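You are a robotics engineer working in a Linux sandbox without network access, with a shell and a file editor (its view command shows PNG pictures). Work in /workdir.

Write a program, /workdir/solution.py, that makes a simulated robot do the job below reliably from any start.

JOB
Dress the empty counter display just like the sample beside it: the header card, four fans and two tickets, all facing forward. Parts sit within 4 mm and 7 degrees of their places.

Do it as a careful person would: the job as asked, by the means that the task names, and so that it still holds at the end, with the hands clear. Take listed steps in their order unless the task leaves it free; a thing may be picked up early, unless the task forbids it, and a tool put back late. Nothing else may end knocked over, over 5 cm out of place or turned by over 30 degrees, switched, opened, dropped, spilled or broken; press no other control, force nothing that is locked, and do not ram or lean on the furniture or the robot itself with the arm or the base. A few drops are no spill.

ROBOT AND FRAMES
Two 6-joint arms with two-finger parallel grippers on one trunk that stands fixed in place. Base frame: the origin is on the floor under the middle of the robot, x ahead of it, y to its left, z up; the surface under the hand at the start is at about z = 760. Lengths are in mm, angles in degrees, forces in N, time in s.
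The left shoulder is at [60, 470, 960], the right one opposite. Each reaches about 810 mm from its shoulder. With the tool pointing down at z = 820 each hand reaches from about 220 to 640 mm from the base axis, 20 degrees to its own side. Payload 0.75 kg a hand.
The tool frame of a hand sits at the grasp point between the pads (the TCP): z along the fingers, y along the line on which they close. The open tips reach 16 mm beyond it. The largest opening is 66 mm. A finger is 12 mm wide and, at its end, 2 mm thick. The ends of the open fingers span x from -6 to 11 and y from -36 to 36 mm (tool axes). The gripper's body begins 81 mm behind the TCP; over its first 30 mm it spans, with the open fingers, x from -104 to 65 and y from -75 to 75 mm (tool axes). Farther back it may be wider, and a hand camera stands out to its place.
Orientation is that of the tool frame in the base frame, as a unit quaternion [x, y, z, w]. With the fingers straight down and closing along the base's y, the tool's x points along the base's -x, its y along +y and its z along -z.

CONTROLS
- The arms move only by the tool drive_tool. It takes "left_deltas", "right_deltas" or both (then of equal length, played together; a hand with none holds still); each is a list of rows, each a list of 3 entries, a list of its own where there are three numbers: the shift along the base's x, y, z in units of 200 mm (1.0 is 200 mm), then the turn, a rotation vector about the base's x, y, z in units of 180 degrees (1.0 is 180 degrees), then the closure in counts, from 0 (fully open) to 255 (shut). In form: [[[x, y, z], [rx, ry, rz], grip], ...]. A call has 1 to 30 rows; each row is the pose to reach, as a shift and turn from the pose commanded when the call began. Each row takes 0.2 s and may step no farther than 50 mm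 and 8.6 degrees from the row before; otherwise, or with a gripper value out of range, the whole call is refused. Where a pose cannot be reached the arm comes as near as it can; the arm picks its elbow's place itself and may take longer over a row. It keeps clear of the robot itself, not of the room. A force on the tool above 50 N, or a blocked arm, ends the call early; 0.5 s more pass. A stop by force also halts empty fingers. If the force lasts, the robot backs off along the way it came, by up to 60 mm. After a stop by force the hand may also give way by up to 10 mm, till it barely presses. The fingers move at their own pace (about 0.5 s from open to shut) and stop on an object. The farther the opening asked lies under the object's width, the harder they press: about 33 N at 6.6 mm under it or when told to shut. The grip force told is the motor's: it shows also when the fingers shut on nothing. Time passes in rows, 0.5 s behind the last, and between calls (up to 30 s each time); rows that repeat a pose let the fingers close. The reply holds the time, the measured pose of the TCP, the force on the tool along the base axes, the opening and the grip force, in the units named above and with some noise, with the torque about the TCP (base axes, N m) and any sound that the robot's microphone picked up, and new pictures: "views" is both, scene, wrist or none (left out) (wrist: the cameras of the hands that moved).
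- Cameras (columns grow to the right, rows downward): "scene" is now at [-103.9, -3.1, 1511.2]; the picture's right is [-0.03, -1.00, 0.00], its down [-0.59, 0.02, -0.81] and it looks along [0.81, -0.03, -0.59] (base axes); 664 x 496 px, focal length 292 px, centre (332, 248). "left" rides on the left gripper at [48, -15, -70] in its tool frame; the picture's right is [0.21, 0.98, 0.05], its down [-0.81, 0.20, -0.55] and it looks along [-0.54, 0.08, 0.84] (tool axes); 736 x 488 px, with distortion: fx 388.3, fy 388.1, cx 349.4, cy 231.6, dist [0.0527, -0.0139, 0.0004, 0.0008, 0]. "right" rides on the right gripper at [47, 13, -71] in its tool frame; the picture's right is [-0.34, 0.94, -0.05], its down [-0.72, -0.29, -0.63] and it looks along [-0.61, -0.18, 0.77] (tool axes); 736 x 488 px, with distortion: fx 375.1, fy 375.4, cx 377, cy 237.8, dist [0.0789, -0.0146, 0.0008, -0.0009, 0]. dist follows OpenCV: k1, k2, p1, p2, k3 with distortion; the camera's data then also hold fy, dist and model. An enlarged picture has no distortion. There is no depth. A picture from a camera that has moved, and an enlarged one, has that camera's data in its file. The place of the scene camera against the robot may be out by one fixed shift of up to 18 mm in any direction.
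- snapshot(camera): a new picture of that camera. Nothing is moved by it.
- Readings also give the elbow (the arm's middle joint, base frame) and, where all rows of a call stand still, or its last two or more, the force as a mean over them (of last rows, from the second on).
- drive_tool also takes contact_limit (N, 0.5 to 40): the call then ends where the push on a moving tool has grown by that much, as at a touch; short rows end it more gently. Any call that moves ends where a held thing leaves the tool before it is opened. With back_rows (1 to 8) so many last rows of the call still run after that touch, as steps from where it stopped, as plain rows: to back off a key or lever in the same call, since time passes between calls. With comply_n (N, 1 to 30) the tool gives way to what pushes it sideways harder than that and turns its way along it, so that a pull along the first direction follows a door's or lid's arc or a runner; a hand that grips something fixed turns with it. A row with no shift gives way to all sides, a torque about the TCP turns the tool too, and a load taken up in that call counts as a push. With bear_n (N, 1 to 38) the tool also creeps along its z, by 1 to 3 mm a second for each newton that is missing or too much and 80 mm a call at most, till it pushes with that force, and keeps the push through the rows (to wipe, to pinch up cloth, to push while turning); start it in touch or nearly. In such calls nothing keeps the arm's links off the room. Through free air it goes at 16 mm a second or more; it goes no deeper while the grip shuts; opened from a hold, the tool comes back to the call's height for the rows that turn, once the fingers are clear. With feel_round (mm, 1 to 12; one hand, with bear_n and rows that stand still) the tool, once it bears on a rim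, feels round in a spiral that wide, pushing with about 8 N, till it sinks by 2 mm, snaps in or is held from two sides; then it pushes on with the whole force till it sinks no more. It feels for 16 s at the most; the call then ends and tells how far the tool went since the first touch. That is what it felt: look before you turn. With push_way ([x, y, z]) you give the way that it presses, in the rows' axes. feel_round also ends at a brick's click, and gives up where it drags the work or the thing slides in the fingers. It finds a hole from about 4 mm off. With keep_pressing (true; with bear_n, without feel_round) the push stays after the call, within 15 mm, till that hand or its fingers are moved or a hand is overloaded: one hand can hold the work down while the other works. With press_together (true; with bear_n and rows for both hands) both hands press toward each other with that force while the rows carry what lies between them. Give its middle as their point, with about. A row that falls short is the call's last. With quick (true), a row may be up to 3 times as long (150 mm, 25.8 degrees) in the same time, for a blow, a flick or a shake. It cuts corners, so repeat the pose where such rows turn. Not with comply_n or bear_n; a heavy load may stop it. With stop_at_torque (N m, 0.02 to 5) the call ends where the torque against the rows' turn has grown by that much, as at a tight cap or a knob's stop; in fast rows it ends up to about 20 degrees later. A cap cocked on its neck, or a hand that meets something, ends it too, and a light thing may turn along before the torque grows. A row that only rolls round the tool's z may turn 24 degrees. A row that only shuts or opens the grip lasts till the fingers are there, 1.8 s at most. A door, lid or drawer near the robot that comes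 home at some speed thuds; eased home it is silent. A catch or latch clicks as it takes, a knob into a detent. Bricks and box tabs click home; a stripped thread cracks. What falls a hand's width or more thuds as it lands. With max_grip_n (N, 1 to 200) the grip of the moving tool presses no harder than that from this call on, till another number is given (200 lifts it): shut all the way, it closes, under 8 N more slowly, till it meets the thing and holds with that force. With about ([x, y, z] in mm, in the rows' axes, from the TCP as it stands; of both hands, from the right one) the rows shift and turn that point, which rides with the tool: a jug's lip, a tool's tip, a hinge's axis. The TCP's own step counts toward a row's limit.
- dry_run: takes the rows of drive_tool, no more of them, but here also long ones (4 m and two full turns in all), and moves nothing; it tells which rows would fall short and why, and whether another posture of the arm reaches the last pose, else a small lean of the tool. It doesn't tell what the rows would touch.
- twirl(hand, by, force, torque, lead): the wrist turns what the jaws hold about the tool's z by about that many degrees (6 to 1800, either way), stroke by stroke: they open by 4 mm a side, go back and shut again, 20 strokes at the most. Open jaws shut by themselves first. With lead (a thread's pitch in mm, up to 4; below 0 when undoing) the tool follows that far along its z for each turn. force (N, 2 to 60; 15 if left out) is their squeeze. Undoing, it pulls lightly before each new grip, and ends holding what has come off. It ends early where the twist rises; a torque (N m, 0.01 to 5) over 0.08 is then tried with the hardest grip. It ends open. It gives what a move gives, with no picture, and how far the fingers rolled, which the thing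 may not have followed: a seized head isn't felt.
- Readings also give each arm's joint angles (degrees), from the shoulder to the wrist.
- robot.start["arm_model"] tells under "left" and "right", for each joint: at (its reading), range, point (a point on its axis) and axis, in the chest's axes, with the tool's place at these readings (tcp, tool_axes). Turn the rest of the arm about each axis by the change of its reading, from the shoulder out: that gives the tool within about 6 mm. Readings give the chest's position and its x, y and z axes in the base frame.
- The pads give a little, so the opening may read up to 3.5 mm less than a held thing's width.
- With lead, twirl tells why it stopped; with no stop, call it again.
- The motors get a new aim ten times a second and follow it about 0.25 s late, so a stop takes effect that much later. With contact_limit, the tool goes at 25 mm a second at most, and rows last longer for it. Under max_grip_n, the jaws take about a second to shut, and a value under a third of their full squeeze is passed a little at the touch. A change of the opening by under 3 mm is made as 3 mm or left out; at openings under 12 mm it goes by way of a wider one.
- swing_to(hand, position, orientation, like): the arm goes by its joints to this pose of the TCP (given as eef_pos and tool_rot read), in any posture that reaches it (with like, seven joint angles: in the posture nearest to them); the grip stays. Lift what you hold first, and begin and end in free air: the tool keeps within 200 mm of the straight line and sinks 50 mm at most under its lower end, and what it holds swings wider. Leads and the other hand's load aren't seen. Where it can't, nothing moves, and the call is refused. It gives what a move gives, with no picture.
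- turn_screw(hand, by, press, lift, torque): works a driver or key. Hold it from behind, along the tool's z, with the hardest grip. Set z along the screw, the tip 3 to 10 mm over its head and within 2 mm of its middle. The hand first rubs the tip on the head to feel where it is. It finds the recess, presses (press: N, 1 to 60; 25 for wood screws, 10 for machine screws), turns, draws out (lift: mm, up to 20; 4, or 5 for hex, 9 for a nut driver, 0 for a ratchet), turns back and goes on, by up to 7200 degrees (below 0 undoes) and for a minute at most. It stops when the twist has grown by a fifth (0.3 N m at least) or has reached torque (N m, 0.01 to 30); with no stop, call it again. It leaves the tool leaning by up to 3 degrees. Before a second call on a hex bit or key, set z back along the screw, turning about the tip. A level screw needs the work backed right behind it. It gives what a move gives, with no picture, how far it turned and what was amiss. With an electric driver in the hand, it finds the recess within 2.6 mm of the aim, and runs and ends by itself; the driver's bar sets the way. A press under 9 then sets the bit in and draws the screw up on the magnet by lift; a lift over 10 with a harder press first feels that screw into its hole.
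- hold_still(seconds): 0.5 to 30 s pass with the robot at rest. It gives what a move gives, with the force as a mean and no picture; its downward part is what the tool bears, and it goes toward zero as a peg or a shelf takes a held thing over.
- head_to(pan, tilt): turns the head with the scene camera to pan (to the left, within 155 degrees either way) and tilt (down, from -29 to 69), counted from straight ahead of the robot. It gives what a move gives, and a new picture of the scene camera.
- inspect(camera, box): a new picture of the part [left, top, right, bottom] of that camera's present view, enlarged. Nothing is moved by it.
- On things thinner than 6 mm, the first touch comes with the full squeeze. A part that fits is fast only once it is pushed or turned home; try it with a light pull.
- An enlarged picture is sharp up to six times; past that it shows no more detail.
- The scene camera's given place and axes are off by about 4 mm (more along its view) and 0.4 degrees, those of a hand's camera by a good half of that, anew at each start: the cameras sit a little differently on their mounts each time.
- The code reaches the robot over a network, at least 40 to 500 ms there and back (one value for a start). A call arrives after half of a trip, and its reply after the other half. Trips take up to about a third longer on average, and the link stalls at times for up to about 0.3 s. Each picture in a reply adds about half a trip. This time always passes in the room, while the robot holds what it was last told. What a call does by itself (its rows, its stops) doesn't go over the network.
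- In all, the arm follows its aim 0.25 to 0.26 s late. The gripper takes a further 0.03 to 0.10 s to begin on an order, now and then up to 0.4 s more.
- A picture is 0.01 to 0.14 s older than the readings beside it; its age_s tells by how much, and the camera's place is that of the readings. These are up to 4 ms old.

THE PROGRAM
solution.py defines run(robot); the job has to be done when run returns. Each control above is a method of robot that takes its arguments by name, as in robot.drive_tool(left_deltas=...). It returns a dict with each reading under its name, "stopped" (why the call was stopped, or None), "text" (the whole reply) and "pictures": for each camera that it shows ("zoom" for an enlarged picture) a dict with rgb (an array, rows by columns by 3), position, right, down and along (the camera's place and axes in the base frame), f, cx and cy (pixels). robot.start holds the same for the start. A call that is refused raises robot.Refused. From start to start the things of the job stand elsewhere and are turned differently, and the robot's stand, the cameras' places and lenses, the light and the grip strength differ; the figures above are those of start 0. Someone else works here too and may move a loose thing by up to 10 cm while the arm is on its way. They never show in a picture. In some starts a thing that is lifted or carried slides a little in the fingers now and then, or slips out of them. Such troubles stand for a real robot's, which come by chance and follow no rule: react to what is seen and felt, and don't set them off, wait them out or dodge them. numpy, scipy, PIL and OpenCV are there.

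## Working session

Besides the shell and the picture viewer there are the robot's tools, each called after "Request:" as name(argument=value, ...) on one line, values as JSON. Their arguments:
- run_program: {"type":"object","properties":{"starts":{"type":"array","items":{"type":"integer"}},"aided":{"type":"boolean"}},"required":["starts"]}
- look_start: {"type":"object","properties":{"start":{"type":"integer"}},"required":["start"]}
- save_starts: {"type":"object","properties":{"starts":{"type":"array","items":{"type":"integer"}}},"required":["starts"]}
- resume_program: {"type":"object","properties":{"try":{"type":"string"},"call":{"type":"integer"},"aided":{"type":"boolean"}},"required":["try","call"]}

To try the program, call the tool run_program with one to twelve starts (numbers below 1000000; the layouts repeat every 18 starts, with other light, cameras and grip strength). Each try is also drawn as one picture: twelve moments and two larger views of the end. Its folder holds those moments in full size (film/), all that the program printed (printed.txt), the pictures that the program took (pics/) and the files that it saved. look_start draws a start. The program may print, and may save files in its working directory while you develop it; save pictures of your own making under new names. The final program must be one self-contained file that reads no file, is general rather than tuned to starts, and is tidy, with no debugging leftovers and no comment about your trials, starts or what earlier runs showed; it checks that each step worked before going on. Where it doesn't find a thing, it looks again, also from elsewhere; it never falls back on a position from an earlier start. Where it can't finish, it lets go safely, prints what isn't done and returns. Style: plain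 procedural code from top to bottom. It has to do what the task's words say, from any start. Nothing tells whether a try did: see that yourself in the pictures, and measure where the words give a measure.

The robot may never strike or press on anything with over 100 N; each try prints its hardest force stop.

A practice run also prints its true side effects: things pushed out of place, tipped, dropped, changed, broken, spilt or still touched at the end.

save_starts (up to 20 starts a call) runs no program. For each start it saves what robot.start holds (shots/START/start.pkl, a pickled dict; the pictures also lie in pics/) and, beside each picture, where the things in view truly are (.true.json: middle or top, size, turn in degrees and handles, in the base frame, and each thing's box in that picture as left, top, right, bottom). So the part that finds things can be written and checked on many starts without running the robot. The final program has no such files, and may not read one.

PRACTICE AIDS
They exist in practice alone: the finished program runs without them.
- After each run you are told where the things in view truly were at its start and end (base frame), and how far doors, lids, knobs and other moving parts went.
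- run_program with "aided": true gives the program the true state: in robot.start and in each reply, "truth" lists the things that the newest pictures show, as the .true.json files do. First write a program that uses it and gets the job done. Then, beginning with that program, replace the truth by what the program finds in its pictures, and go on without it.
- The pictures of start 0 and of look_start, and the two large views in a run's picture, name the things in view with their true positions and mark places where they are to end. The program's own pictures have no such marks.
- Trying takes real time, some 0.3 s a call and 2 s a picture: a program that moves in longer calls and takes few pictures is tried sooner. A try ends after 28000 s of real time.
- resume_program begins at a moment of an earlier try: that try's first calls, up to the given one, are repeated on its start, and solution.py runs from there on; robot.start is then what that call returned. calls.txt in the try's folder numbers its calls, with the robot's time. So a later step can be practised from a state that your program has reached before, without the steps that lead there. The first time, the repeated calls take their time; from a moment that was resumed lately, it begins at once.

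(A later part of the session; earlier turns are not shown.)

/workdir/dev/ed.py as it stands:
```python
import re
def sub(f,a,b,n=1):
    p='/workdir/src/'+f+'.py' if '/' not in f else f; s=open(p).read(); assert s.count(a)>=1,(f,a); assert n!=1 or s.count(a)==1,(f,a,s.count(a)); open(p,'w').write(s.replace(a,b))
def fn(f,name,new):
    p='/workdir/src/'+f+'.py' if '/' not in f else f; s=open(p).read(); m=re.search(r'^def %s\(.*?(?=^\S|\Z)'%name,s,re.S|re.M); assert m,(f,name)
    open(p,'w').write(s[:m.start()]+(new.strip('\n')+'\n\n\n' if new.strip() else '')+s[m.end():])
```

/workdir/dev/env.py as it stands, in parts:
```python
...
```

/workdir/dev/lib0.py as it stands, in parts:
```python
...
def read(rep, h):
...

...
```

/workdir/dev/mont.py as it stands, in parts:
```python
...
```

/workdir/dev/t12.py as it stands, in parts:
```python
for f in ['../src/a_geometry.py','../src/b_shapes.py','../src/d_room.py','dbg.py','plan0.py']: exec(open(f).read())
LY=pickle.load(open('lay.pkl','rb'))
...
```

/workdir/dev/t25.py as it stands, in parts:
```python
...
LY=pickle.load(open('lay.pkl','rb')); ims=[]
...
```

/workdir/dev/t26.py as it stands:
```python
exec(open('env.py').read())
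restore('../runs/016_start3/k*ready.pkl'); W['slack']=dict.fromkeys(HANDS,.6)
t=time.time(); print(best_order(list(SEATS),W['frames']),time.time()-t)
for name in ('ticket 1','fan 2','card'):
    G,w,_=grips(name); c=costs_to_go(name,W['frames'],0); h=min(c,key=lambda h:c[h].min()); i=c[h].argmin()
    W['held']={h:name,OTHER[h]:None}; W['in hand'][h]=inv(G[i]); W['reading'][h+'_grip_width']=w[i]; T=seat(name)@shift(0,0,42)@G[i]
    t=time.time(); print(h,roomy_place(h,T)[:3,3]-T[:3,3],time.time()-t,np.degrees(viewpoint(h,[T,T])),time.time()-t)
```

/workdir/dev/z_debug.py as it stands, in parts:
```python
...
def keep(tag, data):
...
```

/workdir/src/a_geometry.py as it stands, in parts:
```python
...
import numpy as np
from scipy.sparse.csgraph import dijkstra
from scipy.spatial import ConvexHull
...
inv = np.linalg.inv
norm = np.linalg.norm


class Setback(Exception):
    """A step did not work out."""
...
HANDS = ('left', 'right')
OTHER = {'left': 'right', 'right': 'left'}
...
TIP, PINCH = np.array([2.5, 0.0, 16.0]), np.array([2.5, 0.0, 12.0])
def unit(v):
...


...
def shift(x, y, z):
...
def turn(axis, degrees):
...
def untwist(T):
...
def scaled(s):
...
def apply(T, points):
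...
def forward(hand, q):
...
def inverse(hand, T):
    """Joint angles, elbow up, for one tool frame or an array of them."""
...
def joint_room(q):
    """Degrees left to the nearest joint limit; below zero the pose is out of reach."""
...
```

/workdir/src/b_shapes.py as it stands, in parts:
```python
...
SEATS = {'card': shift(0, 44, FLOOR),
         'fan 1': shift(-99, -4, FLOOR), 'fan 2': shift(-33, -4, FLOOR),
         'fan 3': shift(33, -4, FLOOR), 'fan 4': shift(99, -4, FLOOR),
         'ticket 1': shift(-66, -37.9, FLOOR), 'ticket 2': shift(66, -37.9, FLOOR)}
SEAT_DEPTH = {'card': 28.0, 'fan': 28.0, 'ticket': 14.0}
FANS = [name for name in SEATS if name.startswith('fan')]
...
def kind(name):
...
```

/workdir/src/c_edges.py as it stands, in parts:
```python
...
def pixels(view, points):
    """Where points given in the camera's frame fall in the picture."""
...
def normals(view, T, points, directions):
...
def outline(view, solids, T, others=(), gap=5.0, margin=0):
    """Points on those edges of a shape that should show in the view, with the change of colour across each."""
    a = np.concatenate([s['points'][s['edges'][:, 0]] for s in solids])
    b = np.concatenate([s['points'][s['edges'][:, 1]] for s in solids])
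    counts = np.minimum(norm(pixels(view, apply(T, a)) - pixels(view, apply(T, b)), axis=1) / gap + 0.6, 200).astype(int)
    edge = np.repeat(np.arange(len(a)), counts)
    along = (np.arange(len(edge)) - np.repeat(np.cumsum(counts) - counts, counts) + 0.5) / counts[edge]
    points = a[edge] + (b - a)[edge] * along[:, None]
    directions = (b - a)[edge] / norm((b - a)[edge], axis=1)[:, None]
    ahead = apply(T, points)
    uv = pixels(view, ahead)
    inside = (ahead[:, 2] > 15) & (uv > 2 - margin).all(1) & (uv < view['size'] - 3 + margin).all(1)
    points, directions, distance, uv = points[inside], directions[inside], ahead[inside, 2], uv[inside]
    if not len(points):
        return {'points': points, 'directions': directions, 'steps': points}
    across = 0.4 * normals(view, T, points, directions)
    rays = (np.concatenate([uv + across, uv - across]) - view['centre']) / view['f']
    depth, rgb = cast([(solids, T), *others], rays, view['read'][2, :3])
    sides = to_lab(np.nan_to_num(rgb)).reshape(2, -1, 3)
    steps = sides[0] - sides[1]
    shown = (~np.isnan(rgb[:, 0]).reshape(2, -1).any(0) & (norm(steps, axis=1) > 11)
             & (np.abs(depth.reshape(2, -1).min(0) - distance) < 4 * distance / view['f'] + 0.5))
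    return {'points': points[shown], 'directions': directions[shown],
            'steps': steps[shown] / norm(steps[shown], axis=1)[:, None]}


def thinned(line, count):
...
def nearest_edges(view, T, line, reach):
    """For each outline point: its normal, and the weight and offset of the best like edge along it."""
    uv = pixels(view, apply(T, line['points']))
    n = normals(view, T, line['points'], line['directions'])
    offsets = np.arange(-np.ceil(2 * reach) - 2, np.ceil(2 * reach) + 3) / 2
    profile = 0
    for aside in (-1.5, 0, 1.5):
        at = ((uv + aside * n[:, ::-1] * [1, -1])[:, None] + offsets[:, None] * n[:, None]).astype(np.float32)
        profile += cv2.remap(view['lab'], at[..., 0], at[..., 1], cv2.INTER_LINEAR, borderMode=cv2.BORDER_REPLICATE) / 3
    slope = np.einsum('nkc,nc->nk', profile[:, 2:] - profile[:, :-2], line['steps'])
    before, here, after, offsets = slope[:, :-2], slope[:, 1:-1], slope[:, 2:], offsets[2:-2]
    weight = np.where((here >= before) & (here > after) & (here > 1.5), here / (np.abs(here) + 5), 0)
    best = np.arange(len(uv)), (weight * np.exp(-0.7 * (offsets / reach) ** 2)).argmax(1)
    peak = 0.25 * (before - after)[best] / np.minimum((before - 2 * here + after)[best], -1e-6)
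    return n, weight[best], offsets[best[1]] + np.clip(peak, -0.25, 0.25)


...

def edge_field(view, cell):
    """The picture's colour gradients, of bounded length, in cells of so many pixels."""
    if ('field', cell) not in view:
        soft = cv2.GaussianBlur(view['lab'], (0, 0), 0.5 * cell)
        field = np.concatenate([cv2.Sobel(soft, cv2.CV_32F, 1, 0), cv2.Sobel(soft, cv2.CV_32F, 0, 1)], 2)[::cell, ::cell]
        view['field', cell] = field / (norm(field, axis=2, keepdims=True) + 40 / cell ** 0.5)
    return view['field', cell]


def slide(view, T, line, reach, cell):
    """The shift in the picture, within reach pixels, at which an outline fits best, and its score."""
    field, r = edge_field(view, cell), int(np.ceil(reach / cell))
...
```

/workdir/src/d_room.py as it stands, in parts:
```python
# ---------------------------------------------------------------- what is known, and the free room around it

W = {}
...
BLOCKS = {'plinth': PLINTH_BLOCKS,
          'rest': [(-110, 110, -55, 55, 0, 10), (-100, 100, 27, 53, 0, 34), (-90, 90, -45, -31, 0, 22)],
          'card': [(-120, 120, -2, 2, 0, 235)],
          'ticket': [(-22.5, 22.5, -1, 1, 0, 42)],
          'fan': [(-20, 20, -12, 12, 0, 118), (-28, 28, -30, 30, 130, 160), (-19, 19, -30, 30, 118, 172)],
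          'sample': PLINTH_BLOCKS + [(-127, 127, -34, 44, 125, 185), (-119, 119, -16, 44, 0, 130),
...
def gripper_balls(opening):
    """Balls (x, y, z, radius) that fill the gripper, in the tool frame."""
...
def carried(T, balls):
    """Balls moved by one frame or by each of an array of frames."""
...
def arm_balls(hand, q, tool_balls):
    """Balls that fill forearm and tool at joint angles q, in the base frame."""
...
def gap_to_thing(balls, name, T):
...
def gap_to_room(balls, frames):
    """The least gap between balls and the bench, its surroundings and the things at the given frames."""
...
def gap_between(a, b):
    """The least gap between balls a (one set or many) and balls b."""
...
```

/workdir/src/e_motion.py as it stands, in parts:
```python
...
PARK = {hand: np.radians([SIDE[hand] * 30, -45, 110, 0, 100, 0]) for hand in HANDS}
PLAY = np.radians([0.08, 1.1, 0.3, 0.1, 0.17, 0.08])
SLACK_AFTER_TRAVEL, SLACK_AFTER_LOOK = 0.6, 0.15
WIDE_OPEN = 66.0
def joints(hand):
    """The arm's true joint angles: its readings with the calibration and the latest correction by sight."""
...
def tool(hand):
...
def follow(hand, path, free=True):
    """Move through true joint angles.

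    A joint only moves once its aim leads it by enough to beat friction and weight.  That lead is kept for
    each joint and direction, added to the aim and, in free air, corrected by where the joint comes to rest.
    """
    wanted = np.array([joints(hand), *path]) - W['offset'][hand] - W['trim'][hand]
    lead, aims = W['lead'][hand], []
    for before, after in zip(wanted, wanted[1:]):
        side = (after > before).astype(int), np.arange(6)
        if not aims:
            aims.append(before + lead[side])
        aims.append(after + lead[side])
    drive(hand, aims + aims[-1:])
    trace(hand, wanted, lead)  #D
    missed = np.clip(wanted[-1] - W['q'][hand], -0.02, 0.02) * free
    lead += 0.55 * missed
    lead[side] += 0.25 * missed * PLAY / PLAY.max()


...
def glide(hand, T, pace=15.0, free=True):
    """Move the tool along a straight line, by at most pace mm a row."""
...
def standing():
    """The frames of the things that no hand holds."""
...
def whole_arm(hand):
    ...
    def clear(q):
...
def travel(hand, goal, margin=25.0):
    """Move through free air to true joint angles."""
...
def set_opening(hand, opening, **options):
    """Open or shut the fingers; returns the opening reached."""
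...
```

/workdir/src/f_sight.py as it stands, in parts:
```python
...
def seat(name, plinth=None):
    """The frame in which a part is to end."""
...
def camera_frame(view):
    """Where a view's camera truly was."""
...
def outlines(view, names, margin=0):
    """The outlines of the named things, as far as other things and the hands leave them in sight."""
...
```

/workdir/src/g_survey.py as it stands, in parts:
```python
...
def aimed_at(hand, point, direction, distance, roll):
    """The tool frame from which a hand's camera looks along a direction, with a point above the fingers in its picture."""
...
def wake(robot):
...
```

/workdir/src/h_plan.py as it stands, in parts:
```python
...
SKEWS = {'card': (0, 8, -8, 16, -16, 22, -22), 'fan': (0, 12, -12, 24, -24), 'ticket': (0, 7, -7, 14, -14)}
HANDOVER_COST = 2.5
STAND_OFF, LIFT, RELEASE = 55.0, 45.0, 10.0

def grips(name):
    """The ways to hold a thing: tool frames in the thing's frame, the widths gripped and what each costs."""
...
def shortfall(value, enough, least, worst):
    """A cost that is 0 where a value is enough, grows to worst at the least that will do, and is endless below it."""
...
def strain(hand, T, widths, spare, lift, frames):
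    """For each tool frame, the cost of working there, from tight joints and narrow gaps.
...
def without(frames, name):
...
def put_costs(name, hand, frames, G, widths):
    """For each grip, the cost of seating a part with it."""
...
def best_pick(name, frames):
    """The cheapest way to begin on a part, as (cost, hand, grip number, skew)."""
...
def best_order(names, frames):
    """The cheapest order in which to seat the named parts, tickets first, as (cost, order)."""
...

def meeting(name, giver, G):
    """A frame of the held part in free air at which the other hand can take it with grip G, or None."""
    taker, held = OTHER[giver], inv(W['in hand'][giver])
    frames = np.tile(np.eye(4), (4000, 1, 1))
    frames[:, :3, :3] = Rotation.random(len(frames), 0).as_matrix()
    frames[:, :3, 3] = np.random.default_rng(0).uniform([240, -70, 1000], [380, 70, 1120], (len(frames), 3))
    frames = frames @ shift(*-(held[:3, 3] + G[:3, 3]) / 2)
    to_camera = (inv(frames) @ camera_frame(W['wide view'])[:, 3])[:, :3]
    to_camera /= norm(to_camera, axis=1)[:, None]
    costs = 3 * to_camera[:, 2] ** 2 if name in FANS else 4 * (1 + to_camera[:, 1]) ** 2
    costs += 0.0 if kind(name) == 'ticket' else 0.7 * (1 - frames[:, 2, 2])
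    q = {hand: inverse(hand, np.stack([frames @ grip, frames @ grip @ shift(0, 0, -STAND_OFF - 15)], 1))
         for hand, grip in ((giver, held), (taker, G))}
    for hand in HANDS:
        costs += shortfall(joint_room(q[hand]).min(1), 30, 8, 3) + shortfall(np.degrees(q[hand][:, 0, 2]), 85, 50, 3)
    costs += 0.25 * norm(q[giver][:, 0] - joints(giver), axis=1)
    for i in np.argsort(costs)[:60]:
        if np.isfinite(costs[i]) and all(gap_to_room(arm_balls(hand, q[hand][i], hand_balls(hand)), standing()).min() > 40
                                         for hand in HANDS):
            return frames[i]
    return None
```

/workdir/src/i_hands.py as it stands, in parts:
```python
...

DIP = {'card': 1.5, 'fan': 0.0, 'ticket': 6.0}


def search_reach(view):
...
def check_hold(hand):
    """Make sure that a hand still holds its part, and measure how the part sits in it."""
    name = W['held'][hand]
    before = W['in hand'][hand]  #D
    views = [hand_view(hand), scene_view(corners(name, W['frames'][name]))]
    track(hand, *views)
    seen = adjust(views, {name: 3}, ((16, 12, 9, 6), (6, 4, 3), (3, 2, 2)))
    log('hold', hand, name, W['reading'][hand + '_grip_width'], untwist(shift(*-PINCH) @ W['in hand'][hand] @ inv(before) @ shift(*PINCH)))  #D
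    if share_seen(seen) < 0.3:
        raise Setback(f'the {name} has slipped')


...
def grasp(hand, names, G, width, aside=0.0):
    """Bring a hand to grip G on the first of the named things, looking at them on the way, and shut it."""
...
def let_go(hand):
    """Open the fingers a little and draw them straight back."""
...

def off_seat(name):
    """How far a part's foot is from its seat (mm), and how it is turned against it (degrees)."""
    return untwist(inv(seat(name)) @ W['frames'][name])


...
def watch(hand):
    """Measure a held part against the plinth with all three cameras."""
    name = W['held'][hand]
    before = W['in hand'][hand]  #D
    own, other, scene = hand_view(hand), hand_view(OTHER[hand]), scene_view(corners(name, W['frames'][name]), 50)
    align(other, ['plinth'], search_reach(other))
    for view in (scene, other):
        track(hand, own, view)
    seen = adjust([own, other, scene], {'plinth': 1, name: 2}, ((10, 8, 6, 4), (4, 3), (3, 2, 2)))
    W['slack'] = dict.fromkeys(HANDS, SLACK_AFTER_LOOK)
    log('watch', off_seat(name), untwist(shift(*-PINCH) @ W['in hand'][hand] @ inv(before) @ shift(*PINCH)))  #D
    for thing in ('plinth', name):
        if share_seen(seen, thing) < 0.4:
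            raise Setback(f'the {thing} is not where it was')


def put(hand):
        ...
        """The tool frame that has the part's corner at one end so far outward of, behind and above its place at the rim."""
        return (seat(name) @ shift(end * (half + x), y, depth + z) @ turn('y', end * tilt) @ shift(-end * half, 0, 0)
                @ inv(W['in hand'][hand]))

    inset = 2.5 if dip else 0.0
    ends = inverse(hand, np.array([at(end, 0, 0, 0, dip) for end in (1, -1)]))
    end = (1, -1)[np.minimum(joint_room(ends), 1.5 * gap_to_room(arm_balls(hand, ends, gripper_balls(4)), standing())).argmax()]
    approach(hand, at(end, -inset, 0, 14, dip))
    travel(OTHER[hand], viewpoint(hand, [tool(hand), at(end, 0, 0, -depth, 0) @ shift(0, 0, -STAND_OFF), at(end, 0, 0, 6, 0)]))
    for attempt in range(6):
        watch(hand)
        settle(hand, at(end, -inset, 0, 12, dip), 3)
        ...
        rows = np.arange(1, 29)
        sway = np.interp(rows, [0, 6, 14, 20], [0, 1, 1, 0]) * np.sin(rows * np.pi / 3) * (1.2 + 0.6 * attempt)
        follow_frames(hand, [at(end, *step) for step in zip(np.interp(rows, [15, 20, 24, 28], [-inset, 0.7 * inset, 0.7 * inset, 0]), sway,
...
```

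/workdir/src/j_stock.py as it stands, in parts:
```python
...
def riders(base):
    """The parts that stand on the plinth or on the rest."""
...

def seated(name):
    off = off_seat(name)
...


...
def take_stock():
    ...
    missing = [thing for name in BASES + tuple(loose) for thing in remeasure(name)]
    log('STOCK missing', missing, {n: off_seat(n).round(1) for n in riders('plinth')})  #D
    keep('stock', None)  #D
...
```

```bash
cd /workdir; for s in 1 2 3; do dev/lg 018_start$s '^ ?(File|[a-z_ ]*\(|\^|~)' | grep -E '^ ?[0-9]+ #' | tail -9 | cut -c1-200; tail -2 runs/018_start$s/dbg.txt | head -1; done; dev/lg 018_start6 | grep -E '^ ?[0-9]+ #' | tail -32 | cut -c1-200;
```

```text
 471 #68 track [-0.08 0.92 0. ] 0.28 0
 471 #68 fit l/f2 0.78(387) s/f2 0.65(280)
 471 #69 hold left fan 2 23.2 [-0.05 0.34 0.17 -0.25 0.07 -0.22]
 480 #69 viewpoint 195 0.4 1.0 217.0
 490 #69 track [0.87 0.07 0.79] 0.33 0
 490 #69 track [-7.2 23.78 -2.46] 0.35 -4
 490 #69 fit l/f2 0.50(297) r/ph 0.86(1051) r/f2 0.01(72) s/ph 0.96(464) s/f2 0.10(288)
 490 #70 watch [-27.09 -14.03 59.18 -0.69 -1.43 3.54] [1.58 -0.25 -1.48 0.12 -2.57 0.29]
 490 #70 Traceback (most recent call last):
<run_path>.Setback: the fan 2 is not where it was
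 442 #63 track [1.63 1.31 1.57] 0.27 0
 442 #63 track [7.81 25.81 12.29] 0.26 -4
 442 #63 fit r/f2 0.83(296) l/ph 0.95(1250) l/f2 0.12(89) s/ph 0.86(1002) s/f2 0.12(270)
 442 #64 watch [-19.48 -4.55 87.77 2.93 3.61 2.17] [-0.6 0.03 0.55 -0.27 -0.47 -0.01]
 450 #64 track [-11.13 -22.01 -11.79] 0.24 2
 450 #64 track [2.92 10.38 3.17] 0.23 0
 450 #64 fit r/f2 0.58(313) l/ph 0.89(1165) l/f2 0.00(98) s/ph 0.84(812) s/f2 0.06(304)
 450 #65 watch [-2.53 -3.46 51.46 -0.99 1.29 0.82] [2.51 0.85 -1.91 -0.83 0.62 0.94]
 450 #65 Traceback (most recent call last):
<run_path>.Setback: the fan 2 is not where it was
 431 #62 track [0. 0. 0.] 0.33 0
 431 #62 fit r/f2 0.51(293) s/f2 0.66(474)
 431 #63 hold right fan 2 25.2 [-0.38 -0.17 -0.17 0.27 0.2 0.14]
 436 #63 viewpoint 337 0.2 1.0 172.0
 446 #63 track [1.76 1.39 1.69] 0.22 0
 446 #63 track [10.27 8.98 -4.21] 0.11 0
 446 #63 fit r/f2 0.56(298) l/ph 0.89(1127) l/f2 0.04(182) s/ph 0.93(781) s/f2 0.14(317)
 446 #64 watch [-1.78 0.48 58.64 0.61 1.89 0.31] [0.19 0.08 0.26 0.08 -0.94 -0.14]
 446 #64 Traceback (most recent call last):
<run_path>.Setback: the fan 2 is not where it was
 604 #73 track [4.46 -7.7 3.53] 0.48 0
 604 #73 fit r/cd 0.79(42) s/cd 0.93(809)
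 604 #74 hold right card 3.2 [-0.47 0.79 -0.85 0.69 0.36 -0.3 ]
 613 #74 fit l/cd 0.97(383)
 613 #75 before [-4.82 -49.98 -8.11 0.1 0.02 0.07]
 615 #75 fit l/cd 0.94(154)
 615 #76 before [-0.81 -0.57 0.87 0.22 0.35 -0.08]
 621 #76 at [0.36 1.94 2.07 -0.09 -0.03 -0.22]
 622 #76 shut 3.2 4.1
 632 #76 track [1.06 -1.25 0.87] 0.49 0
 632 #76 fit l/cd 0.68(95) s/cd 0.91(739)
 632 #77 hold left card 3.2 [-1.34 -0.21 0.1 -0.18 0.29 -0.12]
 643 #77 viewpoint 154 2.6 0.67 267.0
 654 #77 track [0.94 3.12 1.02] 0.53 0
 654 #77 track [0.42 -4.02 0.13] 0.46 0
 654 #77 fit l/cd 0.70(99) r/ph 0.90(1340) r/cd 0.94(102) s/ph 0.81(334) s/cd 0.92(540)
 654 #78 watch [2.2 10.97 53.1 -0.5 -1.55 -0.18] [-1.18 -0.41 -0.3 0.43 -0.05 0.31]
 663 #78 track [0. 0. 0.] 0.55 0
 663 #78 track [0. 0. 0.] 0.52 0
 663 #78 fit l/ph 0.00(30) l/cd 0.72(102) r/ph 0.88(1341) r/cd 0.91(105) s/ph 0.84(469) s/cd 0.91(539)
 663 #79 watch [1.41 0.24 40.71 0.24 -1.43 -0.18] [-0.02 -0.15 -0.06 0.05 -0.02 0.12]
 668 #79 line [1.88 -0.58 37.02 0.08 -1.49 0.04]
 675 #79 in [6.3 2.45 29.17 0.65 -1.14 0.26]
 675 #79 track [1.21 -1.42 0.99] 0.5 2
 675 #79 track [0.65 2.2 1.81] 0.35 0
 675 #79 fit l/ph 0.25(56) l/cd 0.84(91) r/ph 0.85(1185) r/cd 0.80(111) s/ph 0.75(414) s/cd 0.90(537)
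 675 #80 watch [2.48 -0.74 28.51 0.26 -0.11 -0.09] [-0.37 -0.17 -1.23 0.13 1.09 -0.16]
 679 #80 track [0. 0. 0.] 0.59 0
 679 #80 track [-3.1 -2.55 -7.18] 0.55 0
 679 #80 fit l/ph 0.00(33) l/cd 0.69(95) r/ph 0.88(1226) r/cd 0.92(107) s/ph 0.83(418) s/cd 0.16(537)
 679 #81 watch [2.99 -1.58 33.89 -0.27 -0.11 0.02] [2.67 0.26 3.21 -0.13 -0.35 0.07]
 679 #81 Traceback (most recent call last):
```

```bash
cd /workdir && tail -2 runs/018_start6/dbg.txt; python3 dev/mont.py 3 0.7 runs/018_start1/fit069_[12].jpg runs/018_start3/fit063_[12].jpg runs/018_start6/fit080_[12].jpg; for s in 1 2 3 6; do dev/lg 018_start$s | grep -E 'STOCK| in |PICK| line|down' | cut -c1-90 | sed 's/STOCK missing//; s/{.*//'; done | paste -s -d' ' | sed 's/ *[0-9]* #[0-9]* / /g; s/PICK/\nPICK/g'
```

```text
<run_path>.Setback: the card is not where it was

  [] 
PICK ticket 2 4.4 left -12,32/50v -7 line [3.41 -0.17 20.98 0.37 -6.31 -0.59] in [-0.54 0.33 1.18 -0.3 0.09 0.02] down [-0.14 0.44 0.56 -0.03 0.01 0.44]  [] 
PICK ticket 1 5.6 right 12,32/-60v 0 line [-2.15 0.21 19.29 -0.27 6. 0.04] in [-0.08 1.06 2.26 0.3 0.15 0.12] down [-0.17 0.17 1.28 0.35 0.23 -0.08]  [] 
PICK fan 4 0.3 left A80/-30v 0 line [0.33 -0.65 32.39 -0.16 -0.2 0.03] in [-0.63 1.08 16.1 0.17 -0.03 0.03] down [0.93 1.52 2.13 0.55 -0.08 0.19]  [] 
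PICK fan 3 0.2 left A80/-30v 0 line [0.05 -0.36 30.49 0.08 -0.1 -0.13] in [0.34 0.3 17.41 -0.22 -0.31 -0.02] down [0.35 0.16 2.41 -0.12 -0.01 -0.01]  [] 
PICK fan 2 5.6 left A100/-10v 0 lution.py", line 1541, in run lution.py", line 1560, in run lution.py", line 1457, in dress lution.py", line 1422, in put lution.py", line 1403, in watch  [] 
PICK ticket 1 2.3 right 0,32/-40^ -7 line [1.41 -0.11 19.71 -0.26 -6.07 -0.04] in [-0.45 1.38 -0.36 -0.1 -0.07 -0.44] down [0.47 0.54 0.41 -0.02 -0.08 -0.55]  [] 
PICK ticket 2 2.5 right 0,32/-10^ -7 line [-2.38 0.16 18.78 -0.07 5.97 -0.33] in [-0.6 0.4 2.61 0.02 0.32 0.09] down [-0.09 0.3 -0.02 0.14 0.11 0.08]  [] 
PICK fan 1 3.2 right A80/30^ 0 line [-0.9 -0.56 29.62 -0. 0.12 0.04] in [0.55 -0.09 16.14 -0.13 -0.14 0.01] down [1.54 -0.47 1.58 -0.03 -0.09 -0.13]  [] 
PICK fan 2 3.5 left A60/-20v 0 lution.py", line 1541, in run lution.py", line 1560, in run lution.py", line 1457, in dress lution.py", line 1425, in put lution.py", line 1403, in watch  [] 
PICK ticket 1 2.2 right 0,32/-40^ -7 line [2.59 -0.43 22.52 -0.11 -5.79 0.15] in [-1.23 0.4 -0.03 -0.39 -0.15 -0.32] down [-1.24 0.61 -0.47 -0.29 -0.25 0.01]  [] 
PICK ticket 2 1.5 right 0,32/-10^ -7 line [-2.9 -0.34 20.55 -0.21 5.69 -0.07] in [-0.87 0.3 4.09 -0.02 0.1 -0.01] down [-0.58 0.4 3.06 0.13 0.44 -0.02]  [] 
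PICK fan 1 3.5 right A60/0^ 0 line [1.22 -0.07 33.87 -0.02 -0.28 -0.14] in [0.72 0.38 19.89 0.08 -0.08 -0.23] down [0.93 -0.51 0.89 -0.25 0. 0.06]  [] 
PICK fan 2 3.5 left A60/-20v 0 lution.py", line 1541, in run lution.py", line 1560, in run lution.py", line 1457, in dress lution.py", line 1422, in put lution.py", line 1403, in watch  [] 
PICK ticket 1 5.0 right 12,32/-60v 0 line [-3.47 0.61 19.61 0.06 6.27 0.08] in [0.54 0.35 4.12 0.01 -0.14 0.24] down [-0.48 0.63 1.3 0.14 -0.09 0.08]  [] 
PICK ticket 2 5.3 right 12,32/-50v 7 line [-3.1 0.67 20.06 0.03 5.98 0.34] in [0.43 0.35 3.49 -0.05 0.21 -0.08] down [0.73 0.48 1.25 -0.07 0.26 -0.05]  [] 
PICK fan 4 0.3 left A80/-20v 0 line [0.03 -0.03 32.73 -0.01 -0.15 -0.17] in [0.33 -0.76 17.87 -0.09 0.02 0.08] down [0.42 -0.58 1.03 -0.1 0.08 -0.21]  [] 
PICK fan 3 0.5 left A80/-30v 0 line [-0.19 1.36 33.16 0.24 -0.15 -0.06] in [-0.53 -1.05 17.76 0.02 0.08 0.16] down [-0.53 -0.43 1.11 -0.03 0.1 0.28]  [] 
PICK card 5.1 right 98,100/-60v 8 line [1.88 -0.58 37.02 0.08 -1.49 0.04] in [6.3 2.45 29.17 0.65 -1.14 0.26] lution.py", line 1541, in run lution.py", line 1560, in run lution.py", line 1457, in dress lution.py", line 1422, in put lution.py", line 1403, in watch
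```

View /workdir/pics/m.png

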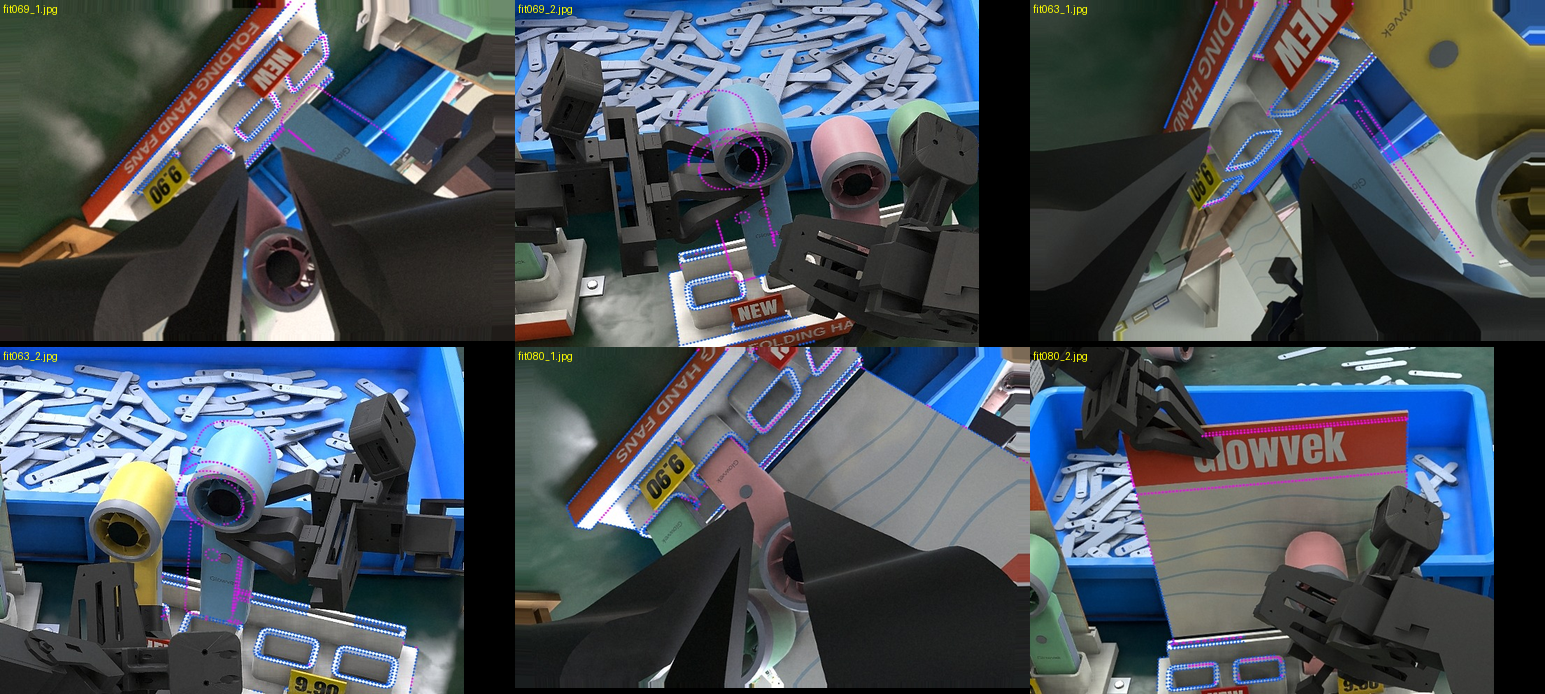

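```bash
cd /workdir && ls runs/018_start6/pics/*.png | tail -9; python3 - <<'E'
import cv2,glob,numpy as np
f=sorted(glob.glob('/workdir/runs/018_start6/pics/*right.png'))[-3:]
cv2.imwrite('/workdir/pics/m.png',np.hstack([cv2.resize(cv2.imread(x)[0:220,320:520],None,fx=2.5,fy=2.5,interpolation=cv2.INTER_CUBIC) for x in f]))
E
tail -8 runs/018_start6/trace.txt | sed 's/  */ /g'
```

```text
runs/018_start6/pics/344_left.png
runs/018_start6/pics/345_right.png
runs/018_start6/pics/346_zoom.png
runs/018_start6/pics/351_left.png
runs/018_start6/pics/352_right.png
runs/018_start6/pics/353_zoom.png
runs/018_start6/pics/355_left.png
runs/018_start6/pics/356_right.png
runs/018_start6/pics/357_zoom.png
658 l step [-0.76 -2.83 6.18 -0.53 -3.35 2.15] miss [-0.11 -1.31 0.07 0.27 -0.19 0.1 ] mm [ 2.02 -0.14 -10.93] w [0.24 1.03 0.86 0.36 0.36 0.24]
660 l step [-0.11 -1.31 0.07 0.27 -0.19 0.1 ] miss [-0. -0.47 -0.15 -0.07 0.1 -0.03] mm [ 0.72 0.16 -5.33] w [0.24 1.31 0.87 0.35 0.37 0.24]
661 l step [-0. -0.47 -0.15 -0.07 0.1 -0.03] miss [-0.02 -0.16 0.36 -0.12 -0.36 0.34] mm [0.12 0.16 0.27] w [0.24 1.43 0.86 0.35 0.36 0.24]
663 l step [-0.02 -0.03 1.31 -0.42 -1.11 1.17] miss [ 0.01 0.22 0.27 -0.27 -0.19 0.24] mm [-0.26 0.41 2.91] w [0.24 1.47 0.83 0.35 0.35 0.24]
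666 l step [-0.04 0.29 0.47 -0.29 -0.53 0.29] miss [ 0.01 0.37 -0.43 0.19 0.2 -0.41] mm [-1.15 -0.09 1.25] w [0.24 1.42 0.85 0.36 0.35 0.24]
668 l step [ 0.01 0.37 -0.43 0.19 0.2 -0.41] miss [ 0. 0.3 -0.3 -0.03 0.08 -0.02] mm [-1.05 0.31 0.85] w [0.24 1.51 0.82 0.35 0.35 0.23]
675 l step [-0.79 1.29 0.8 1.06 -1.66 0.39] miss [0.03 0.83 0.26 0.74 0.11 0.16] mm [-0.18 -1.75 11.03] w [0.24 1.58 0.84 0.35 0.35 0.23]
679 l step [-0. -0.36 -2.31 0.8 1.87 -2.07] miss [-0. -0.37 0.37 -0.04 -0.17 0.35] mm [ 1.02 -0.25 -1.28] w [0.24 1.58 0.84 0.35 0.35 0.23]
```

View /workdir/pics/m.png

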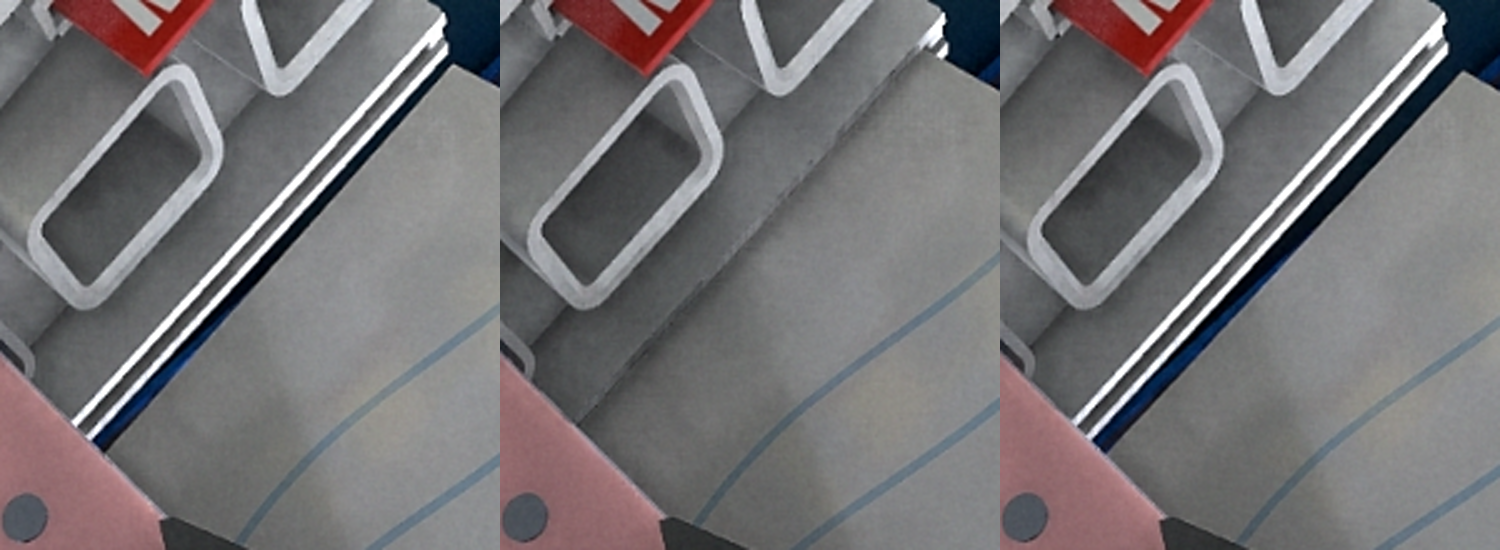

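```bash
cd /workdir && cat > /tmp/p.py <<'E'
exec(open('/workdir/dev/ed.py').read())
sub('c_edges','''    """Points on those edges of a shape that should show in the view, with the change of colour across each."""
''','''    """Points on those edges of a shape that should show in the view, with the change of colour across each.

    High above the bench the background is unknown; there the change is given as zero, and any edge will do.
    """
''')
sub('c_edges','''    shown = (~np.isnan(rgb[:, 0]).reshape(2, -1).any(0) & (norm(steps, axis=1) > 11)
''','''    unknown = np.isinf(depth).reshape(2, -1).any(0) & (apply(view['read'] @ T, points)[:, 2] > W['level'] + 70)
    shown = (~np.isnan(rgb[:, 0]).reshape(2, -1).any(0) & (unknown | (norm(steps, axis=1) > 11))
''')
sub('c_edges','''    return {'points': points[shown], 'directions': directions[shown],
            'steps': steps[shown] / norm(steps[shown], axis=1)[:, None]}''','''    steps = steps * (~unknown / (norm(steps, axis=1) + 1e-6))[:, None]
    return {'points': points[shown], 'directions': directions[shown], 'steps': steps[shown]}''')
sub('c_edges','''    slope = np.einsum('nkc,nc->nk', profile[:, 2:] - profile[:, :-2], line['steps'])
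''','''    change = profile[:, 2:] - profile[:, :-2]
    slope = np.where(line['steps'].any(1)[:, None], np.einsum('nkc,nc->nk', change, line['steps']), norm(change, axis=2) - 1.5)
''')
fn('c_edges','edge_field','''
def edge_field(view, cell):
    """The picture's colour gradients, of bounded length, and their direction without sign, in cells of so many pixels."""
    if ('field', cell) not in view:
        soft = cv2.GaussianBlur(view['lab'], (0, 0), 0.5 * cell)
        x, y = (cv2.Sobel(soft, cv2.CV_32F, k, 1 - k)[::cell, ::cell] for k in (1, 0))
        length = np.sqrt((x * x + y * y).sum(2, keepdims=True)) + 1e-6
        unsigned = 0.8 * np.dstack([(x * x - y * y).sum(2), (2 * x * y).sum(2)]) / length
        view['field', cell] = np.dstack([x, y, unsigned]) / (length + 40 / cell ** 0.5)
    return view['field', cell]
''')
fn('c_edges','slide','''
def fit_map(view, T, line, reach, cell):
    """How well an outline fits when shifted in the picture by up to reach pixels, cell by cell."""
    field, r = edge_field(view, cell), int(np.ceil(reach / cell))
    at = np.round(pixels(view, apply(T, line['points'])) / cell).astype(int)
    x, y = normals(view, T, line['points'], line['directions']).T[..., None]
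    unknown = ~line['steps'].any(1)[:, None]
    wanted = np.hstack([x * line['steps'], y * line['steps'], unknown * (x * x - y * y), unknown * 2 * x * y])
    total = np.zeros((2 * r + 1, 2 * r + 1), np.float32)
    rows, columns = field.shape[:2]
    for (u, v), gradient in zip(at.tolist(), wanted.astype(np.float32)):
        u0, u1, v0, v1 = max(u - r, 0), min(u + r + 1, columns), max(v - r, 0), min(v + r + 1, rows)
        if u0 < u1 and v0 < v1:
            total[v0 - v + r:v1 - v + r, u0 - u + r:u1 - u + r] += field[v0:v1, u0:u1] @ gradient
    return total / max(len(at), 1)


def slide(view, T, line, reach, cell):
    """The shift in the picture, within reach pixels, at which an outline fits best, and its score."""
    scores = fit_map(view, T, line, reach, cell)
    v, u = np.unravel_index(scores.argmax(), scores.shape)
    return (np.array([u, v]) - len(scores) // 2) * cell, scores.max()
''')
sub('d_room','W = {}\n\n','')
sub('a_geometry','norm = np.linalg.norm\n','norm = np.linalg.norm\n\nW = {}  # all that is known of the robot and the bench; filled by wake()\n')
sub('d_room','what is known, and the free room around it','free room around the things')
sub('e_motion','''    lead += 0.55 * missed
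    lead[side] += 0.25 * missed * PLAY / PLAY.max()
''','''    lead += [0.6, 0.85, 0.6, 0.5, 0.5, 0.5] * missed
''')
sub('e_motion','[0.08, 1.1, 0.3,','[0.08, 1.18, 0.3,')
fn('i_hands','track','''
def track(hand, own, views):
    """Roughly bring a held part onto its images in outside views, by pivoting it and shifting the hand."""
    name, reach = W['held'][hand], 4 + 24 * own['slack']
    offsets = np.array(list(itertools.product(np.linspace(-reach, reach, 25), repeat=3)))
    lines = [(view, thinned(line, 160)) for view in views for line in outlines(view, [name]).values()]
    trials = []
    for pivot in np.arange(-24, 25, 2):
        H = shift(*PINCH) @ turn('y', pivot) @ shift(*-PINCH) @ W['in hand'][hand]
        scores = -8 * (norm(offsets, axis=1) / reach) ** 2 - abs(pivot) ** 0.5
        for view, line in lines:
            camera = inv(camera_frame(view))
            T = camera @ tool(hand) @ H @ scaled(W['size'])
            centre = apply(T, line['points']).mean(0)
            fits = fit_map(view, T, line, min(1.2 * reach * view['f'] / max(centre[2], 1), 75), 3)
            moves = pixels(view, centre + offsets @ camera[:3, :3].T) - pixels(view, centre)
            scores += len(line['points']) * map_coordinates(fits, moves.T[::-1] / 3 + len(fits) // 2, order=1)
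        trials.append((scores.max(), offsets[scores.argmax()], H))
    _, offset, W['in hand'][hand] = max(trials, key=lambda trial: trial[0])
    log('  track', offset, round(_), np.argmax([t[0] for t in trials]) * 2 - 24)  #D
    W['trim'][hand] = own['trim'] = own['trim'] + inverse(hand, shift(*offset) @ tool(hand)) - joints(hand)
    W['frames'][name] = tool(hand) @ W['in hand'][hand]
''')
sub('a_geometry','from scipy.sparse','from scipy.ndimage import map_coordinates\nfrom scipy.sparse')
sub('i_hands','track(hand, *views)','track(hand, views[0], views[1:])')
sub('i_hands','''    for view in (scene, other):
        track(hand, own, view)
''','''    keep('watch', (hand, own, other, scene))  #D
    track(hand, own, [other, scene])
''')
fn('i_hands','viewpoint','''
def sight_lines(marks, eyes):
    """Points along the lines from each eye to each mark, as balls of no size."""
    points = marks[:, None] + np.linspace(0.03, 0.8, 24)[:, None] * (eyes[:, None, None] - marks[:, None])
    return np.concatenate([points, np.zeros(points.shape[:-1] + (1,))], -1)


def viewpoint(hand, poses):
    """Joint angles at which the free arm's camera sees a seat from the side, while a hand goes through the tool frames."""
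    name, watcher, random = W['held'][hand], OTHER[hand], np.random.default_rng(2)
    half, depth, place = BLOCKS[kind(name)][0][1], SEAT_DEPTH[kind(name)], seat(name)
    marks = apply(place @ scaled(W['size']), [(x, -14 if name in FANS else 0, depth + z) for x in (-half, 0, half) for z in (3, 15, 30)])
    busy = arm_balls(hand, inverse(hand, np.array(poses)), gripper_balls(W['reading'][hand + '_grip_width']))
    bearing, slope, distance, roll = random.uniform([-2.1, 0.3, 200 + half / 2, -180], [2.1, 1.8, 400, 180], (900, 4)).T
    ways = np.array([unit(way) for way in zip(np.sin(bearing), np.cos(bearing), -slope)])
    q = inverse(watcher, np.array([aimed_at(watcher, marks.mean(0), *aim) for aim in zip(ways @ place[:3, :3].T, distance, roll)]))
    costs = (shortfall(joint_room(q), 20, 6, 0.5) + distance / 150 + np.abs(roll) / 200 + 0.2 * norm(q - PARK[watcher], axis=1)
             + (6 if name == 'card' else 2) * np.abs(np.abs(ways[:, 1]) - 0.25) + (ways[:, 1] < 0))
    from_head = sight_lines(marks[1::3], camera_frame(W['wide view'])[None, :3, 3]).reshape(-1, 4)
    for i in np.flatnonzero(np.isfinite(costs)):
        balls, rays = arm_balls(watcher, q[i], gripper_balls(WIDE_OPEN)), sight_lines(marks, (forward(watcher, q[i]) @ W['on tool'][watcher])[None, :3, 3])[0]
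        hidden = (gap_to_room(rays, standing()) < 0) | (gap_between(rays, busy[-1]) < 3)
        gap = min(gap_to_room(balls, {**W['frames'], name: place}), gap_between(balls, whole_arm(hand)), gap_between(busy, balls).min())
        costs[i] += 5 * hidden.mean() + shortfall(gap, 60, 25, 1) + (gap_between(balls, from_head) < 20)
    log('viewpoint', costs.min().round(1), ways[costs.argmin()], distance[costs.argmin()].round(), roll[costs.argmin()].round())  #D
    return q[costs.argmin()] if np.isfinite(costs.min()) else PARK[watcher]
''')
sub('i_hands','''    for i in np.flatnonzero(np.isfinite(costs)):
        balls, rays = arm_balls(watcher, q[i], gripper_balls(WIDE_OPEN)), sight_lines(marks, (forward(watcher, q[i]) @ W['on tool'][watcher])[None, :3, 3])[0]
        hidden = (gap_to_room(rays, standing()) < 0) | (gap_between(rays, busy[-1]) < 3)
        gap = min(gap_to_room(balls, {**W['frames'], name: place}), gap_between(balls, whole_arm(hand)), gap_between(busy, balls).min())
        costs[i] += 5 * hidden.mean() + shortfall(gap, 60, 25, 1) + (gap_between(balls, from_head) < 20)
''','''    rows = np.argsort(costs)[:300]
    balls = arm_balls(watcher, q[rows], gripper_balls(WIDE_OPEN))
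    rays = sight_lines(marks, (forward(watcher, q[rows]) @ W['on tool'][watcher])[:, :3, 3])
    hidden = (gap_to_room(rays, standing()) < 0) | np.array([gap_between(ray, busy[-1]) < 3 for ray in rays])
    busy = np.concatenate([*busy, whole_arm(hand)])
    gaps = np.minimum(gap_to_room(balls, {**W['frames'], name: place}), [gap_between(b, busy) for b in balls])
    costs[rows] += 5 * hidden.mean(1) + shortfall(gaps, 60, 25, 1) + (gap_between(balls, from_head) < 20)
''')
sub('i_hands','''    travel(OTHER[hand], viewpoint(''','''    set_opening(OTHER[hand], WIDE_OPEN)
    travel(OTHER[hand], viewpoint(''')
sub('i_hands','''np.interp(rows, [0, 6, 14, 20], [0, 1, 1, 0]) * np.sin(rows * np.pi / 3) * (1.2 + 0.6 * attempt)''','''np.interp(rows, [5, 12, 17, 22], [0, 1, 1, 0]) * np.sin(rows * np.pi / 3) * SWAY[kind(name)] * (1 + 0.3 * attempt)''')
sub('i_hands',"'ticket': 6.0}\n","'ticket': 6.0}\nSWAY = {'card': 3.0, 'fan': 1.5, 'ticket': 1.5}\n")
sub('h_plan','def meeting(','''def seating_costs(names, frames):
    """For each named part, a quick measure of how hard its seat is to get at."""
    bare = {name: T for name, T in frames.items() if name not in SEATS}
    full = {**bare, **{name: seat(name, frames['plinth']) for name in SEATS}}
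    return np.array([min(min(put_costs(name, hand, full if name in FANS else bare, *grips(name)[:2]).min() for hand in HANDS), 40)
                     for name in names])


def better_plinth_place(names):
    """If some seats are hard to reach: (hand, grip number, frame) for drawing the plinth a little way round."""
    frames, home = W['frames'], W['plinth home']
    now = seating_costs(names, frames)
    log('seating', now)  #D
    if now.max() < 6:
        return None
    G, widths, grip_costs = grips('plinth')
    rim = np.array([(x, y, 12, 1) for x in np.linspace(-140, 140, 15) for y in np.linspace(-55, 55, 5)]) * W['size']
    others = without(frames, 'plinth')
    fixed = {name: T for name, T in others.items() if name not in SEATS}
    begin = {hand: grip_costs + strain(hand, frames['plinth'] @ G, widths, RELEASE, 0, others) for hand in HANDS}
    best = (now.sum() - 2, None)
    for (x, y), angle in itertools.product(PLINTH_SHIFTS, (-23, -16, -8, 0, 8, 16, 23)):
        T = shift(x, y, 0) @ home @ turn('z', angle)
        balls = carried(T, rim)
        if gap_to_room(balls, fixed) < 5:
            continue
        ways = [(costs.min(), hand, costs.argmin()) for hand in HANDS
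                for costs in [begin[hand] + strain(hand, T @ G, widths, RELEASE, 0, others)]]
        cost, hand, i = min(ways)
        cost = cost / 4 + sum(max(25 - gap_to_thing(balls, fan, frames[fan]), 0) / 20 for fan in FANS if fan in names)
        if cost < best[0]:
            best = min(best, (cost + seating_costs(names, {**frames, 'plinth': T}).sum(), (hand, i, T)), key=lambda b: b[0])
    return best[1]


def meeting(''')
sub('h_plan','HANDOVER_COST = 2.5\n','PLINTH_SHIFTS = ((0, 0), (-20, 0), (-42, 0), (-36, 21), (-36, -21), (-21, 36), (-21, -36), (0, 42), (0, -42))\nHANDOVER_COST = 2.5\n')
sub('i_hands','def off_seat(','''def draw_plinth(hand, i, T):
    """Slide the plinth to a frame by the walls of one of its sockets."""
    G, widths, _ = grips('plinth')
    grasp(hand, ['plinth'], G[i], widths[i])
    grip = inv(W['frames']['plinth']) @ tool(hand)
    for _ in range(2):
        glide(hand, T @ grip, 4)
    let_go(hand)
    move_with_riders('plinth', T)


def off_seat(''')
sub('j_stock','def seated(','''def move_with_riders(name, T):
    change = T @ inv(W['frames'][name])
    for thing in [name] + riders(name):
        W['frames'][thing] = change @ W['frames'][thing]


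def seated(''')
E
python3 /tmp/p.py; cat > dev/t27.py <<'E'
exec(open('t25.py').read().split("if __name__")[0])
for s in map(int,sys.argv[1:]):
    W.clear(); W.update(LY[s]); W['plinth home']=W['frames']['plinth']; W['reading']={'clock':0}; t=time.time()
    log=lambda *a:None
    r=better_plinth_place(list(SEATS)); o=str(seating_costs(list(SEATS),W['frames']).round(1))
    if r: o+=' %s %s %s'%(r[0],(r[2]-W['plinth home'])[:2,3],untwist(inv(W['plinth home'])@r[2])[5].round()); W['frames']['plinth']=r[2]; o+=str(seating_costs(list(SEATS),W['frames']).round(1))
    t=time.time()-t; c,order=best_order(list(SEATS),W['frames']); fr=dict(W['frames']); o+='\n    '
    for n in order: b=best_pick(n,fr); o+=' %s:%.1f/%d'%(n[0]+n[-1],b[0],b[3]); fr[n]=seat(n)
    print(s,o,round(t),flush=True)
E
cd dev; export OMP_NUM_THREADS=1 OPENBLAS_NUM_THREADS=1; (python3 t26.py; python3 t27.py 0 1 4 5 7 )>/tmp/a 2>&1 & python3 t27.py 8 9 13 14 16 17 >/tmp/b 2>&1; wait; cat /tmp/a /tmp/b
```

```text
(np.float64(22.345213446940814), ('ticket 1', 'ticket 2', 'fan 1', 'fan 2', 'fan 3', 'card', 'fan 4')) 6.955045461654663
   7    8  121 #0 viewpoint 2.9 [ 0.49  0.36 -0.8 ] 237.0 -116.0
right [-10.61 -10.61   0.  ] 0.1250147819519043 [-50.    12.37 106.68  18.49  32.24  80.79] 0.3129291534423828
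   8    8  121 #0 viewpoint 2.5 [-0.76  0.16 -0.63] 225.0 -14.0
left [ 0.  0. 15.] 0.11167478561401367 [ 30.62  29.87 117.83 127.03  56.9    0.55] 0.26718664169311523
   8    8  121 #0 viewpoint 3.4 [ 0.4   0.34 -0.85] 294.0 -60.0
right [ 0.  0. 15.] 0.1541893482208252 [-48.97  17.63  91.51  19.48  29.11 133.91] 0.31527113914489746
Traceback (most recent call last):
  File "/workdir/dev/t27.py", line 5, in <module>
    r=better_plinth_place(list(SEATS)); o=str(seating_costs(list(SEATS),W['frames']).round(1))
  File "/workdir/src/h_plan.py", line 139, in better_plinth_place
    G, widths, grip_costs = grips('plinth')
    ^^^^^^^^^^^^^^^^^^^^^
ValueError: not enough values to unpack (expected 3, got 0)
Traceback (most recent call last):
  File "/workdir/dev/t27.py", line 5, in <module>
    r=better_plinth_place(list(SEATS)); o=str(seating_costs(list(SEATS),W['frames']).round(1))
  File "/workdir/src/h_plan.py", line 139, in better_plinth_place
    G, widths, grip_costs = grips('plinth')
    ^^^^^^^^^^^^^^^^^^^^^
ValueError: not enough values to unpack (expected 3, got 0)
```

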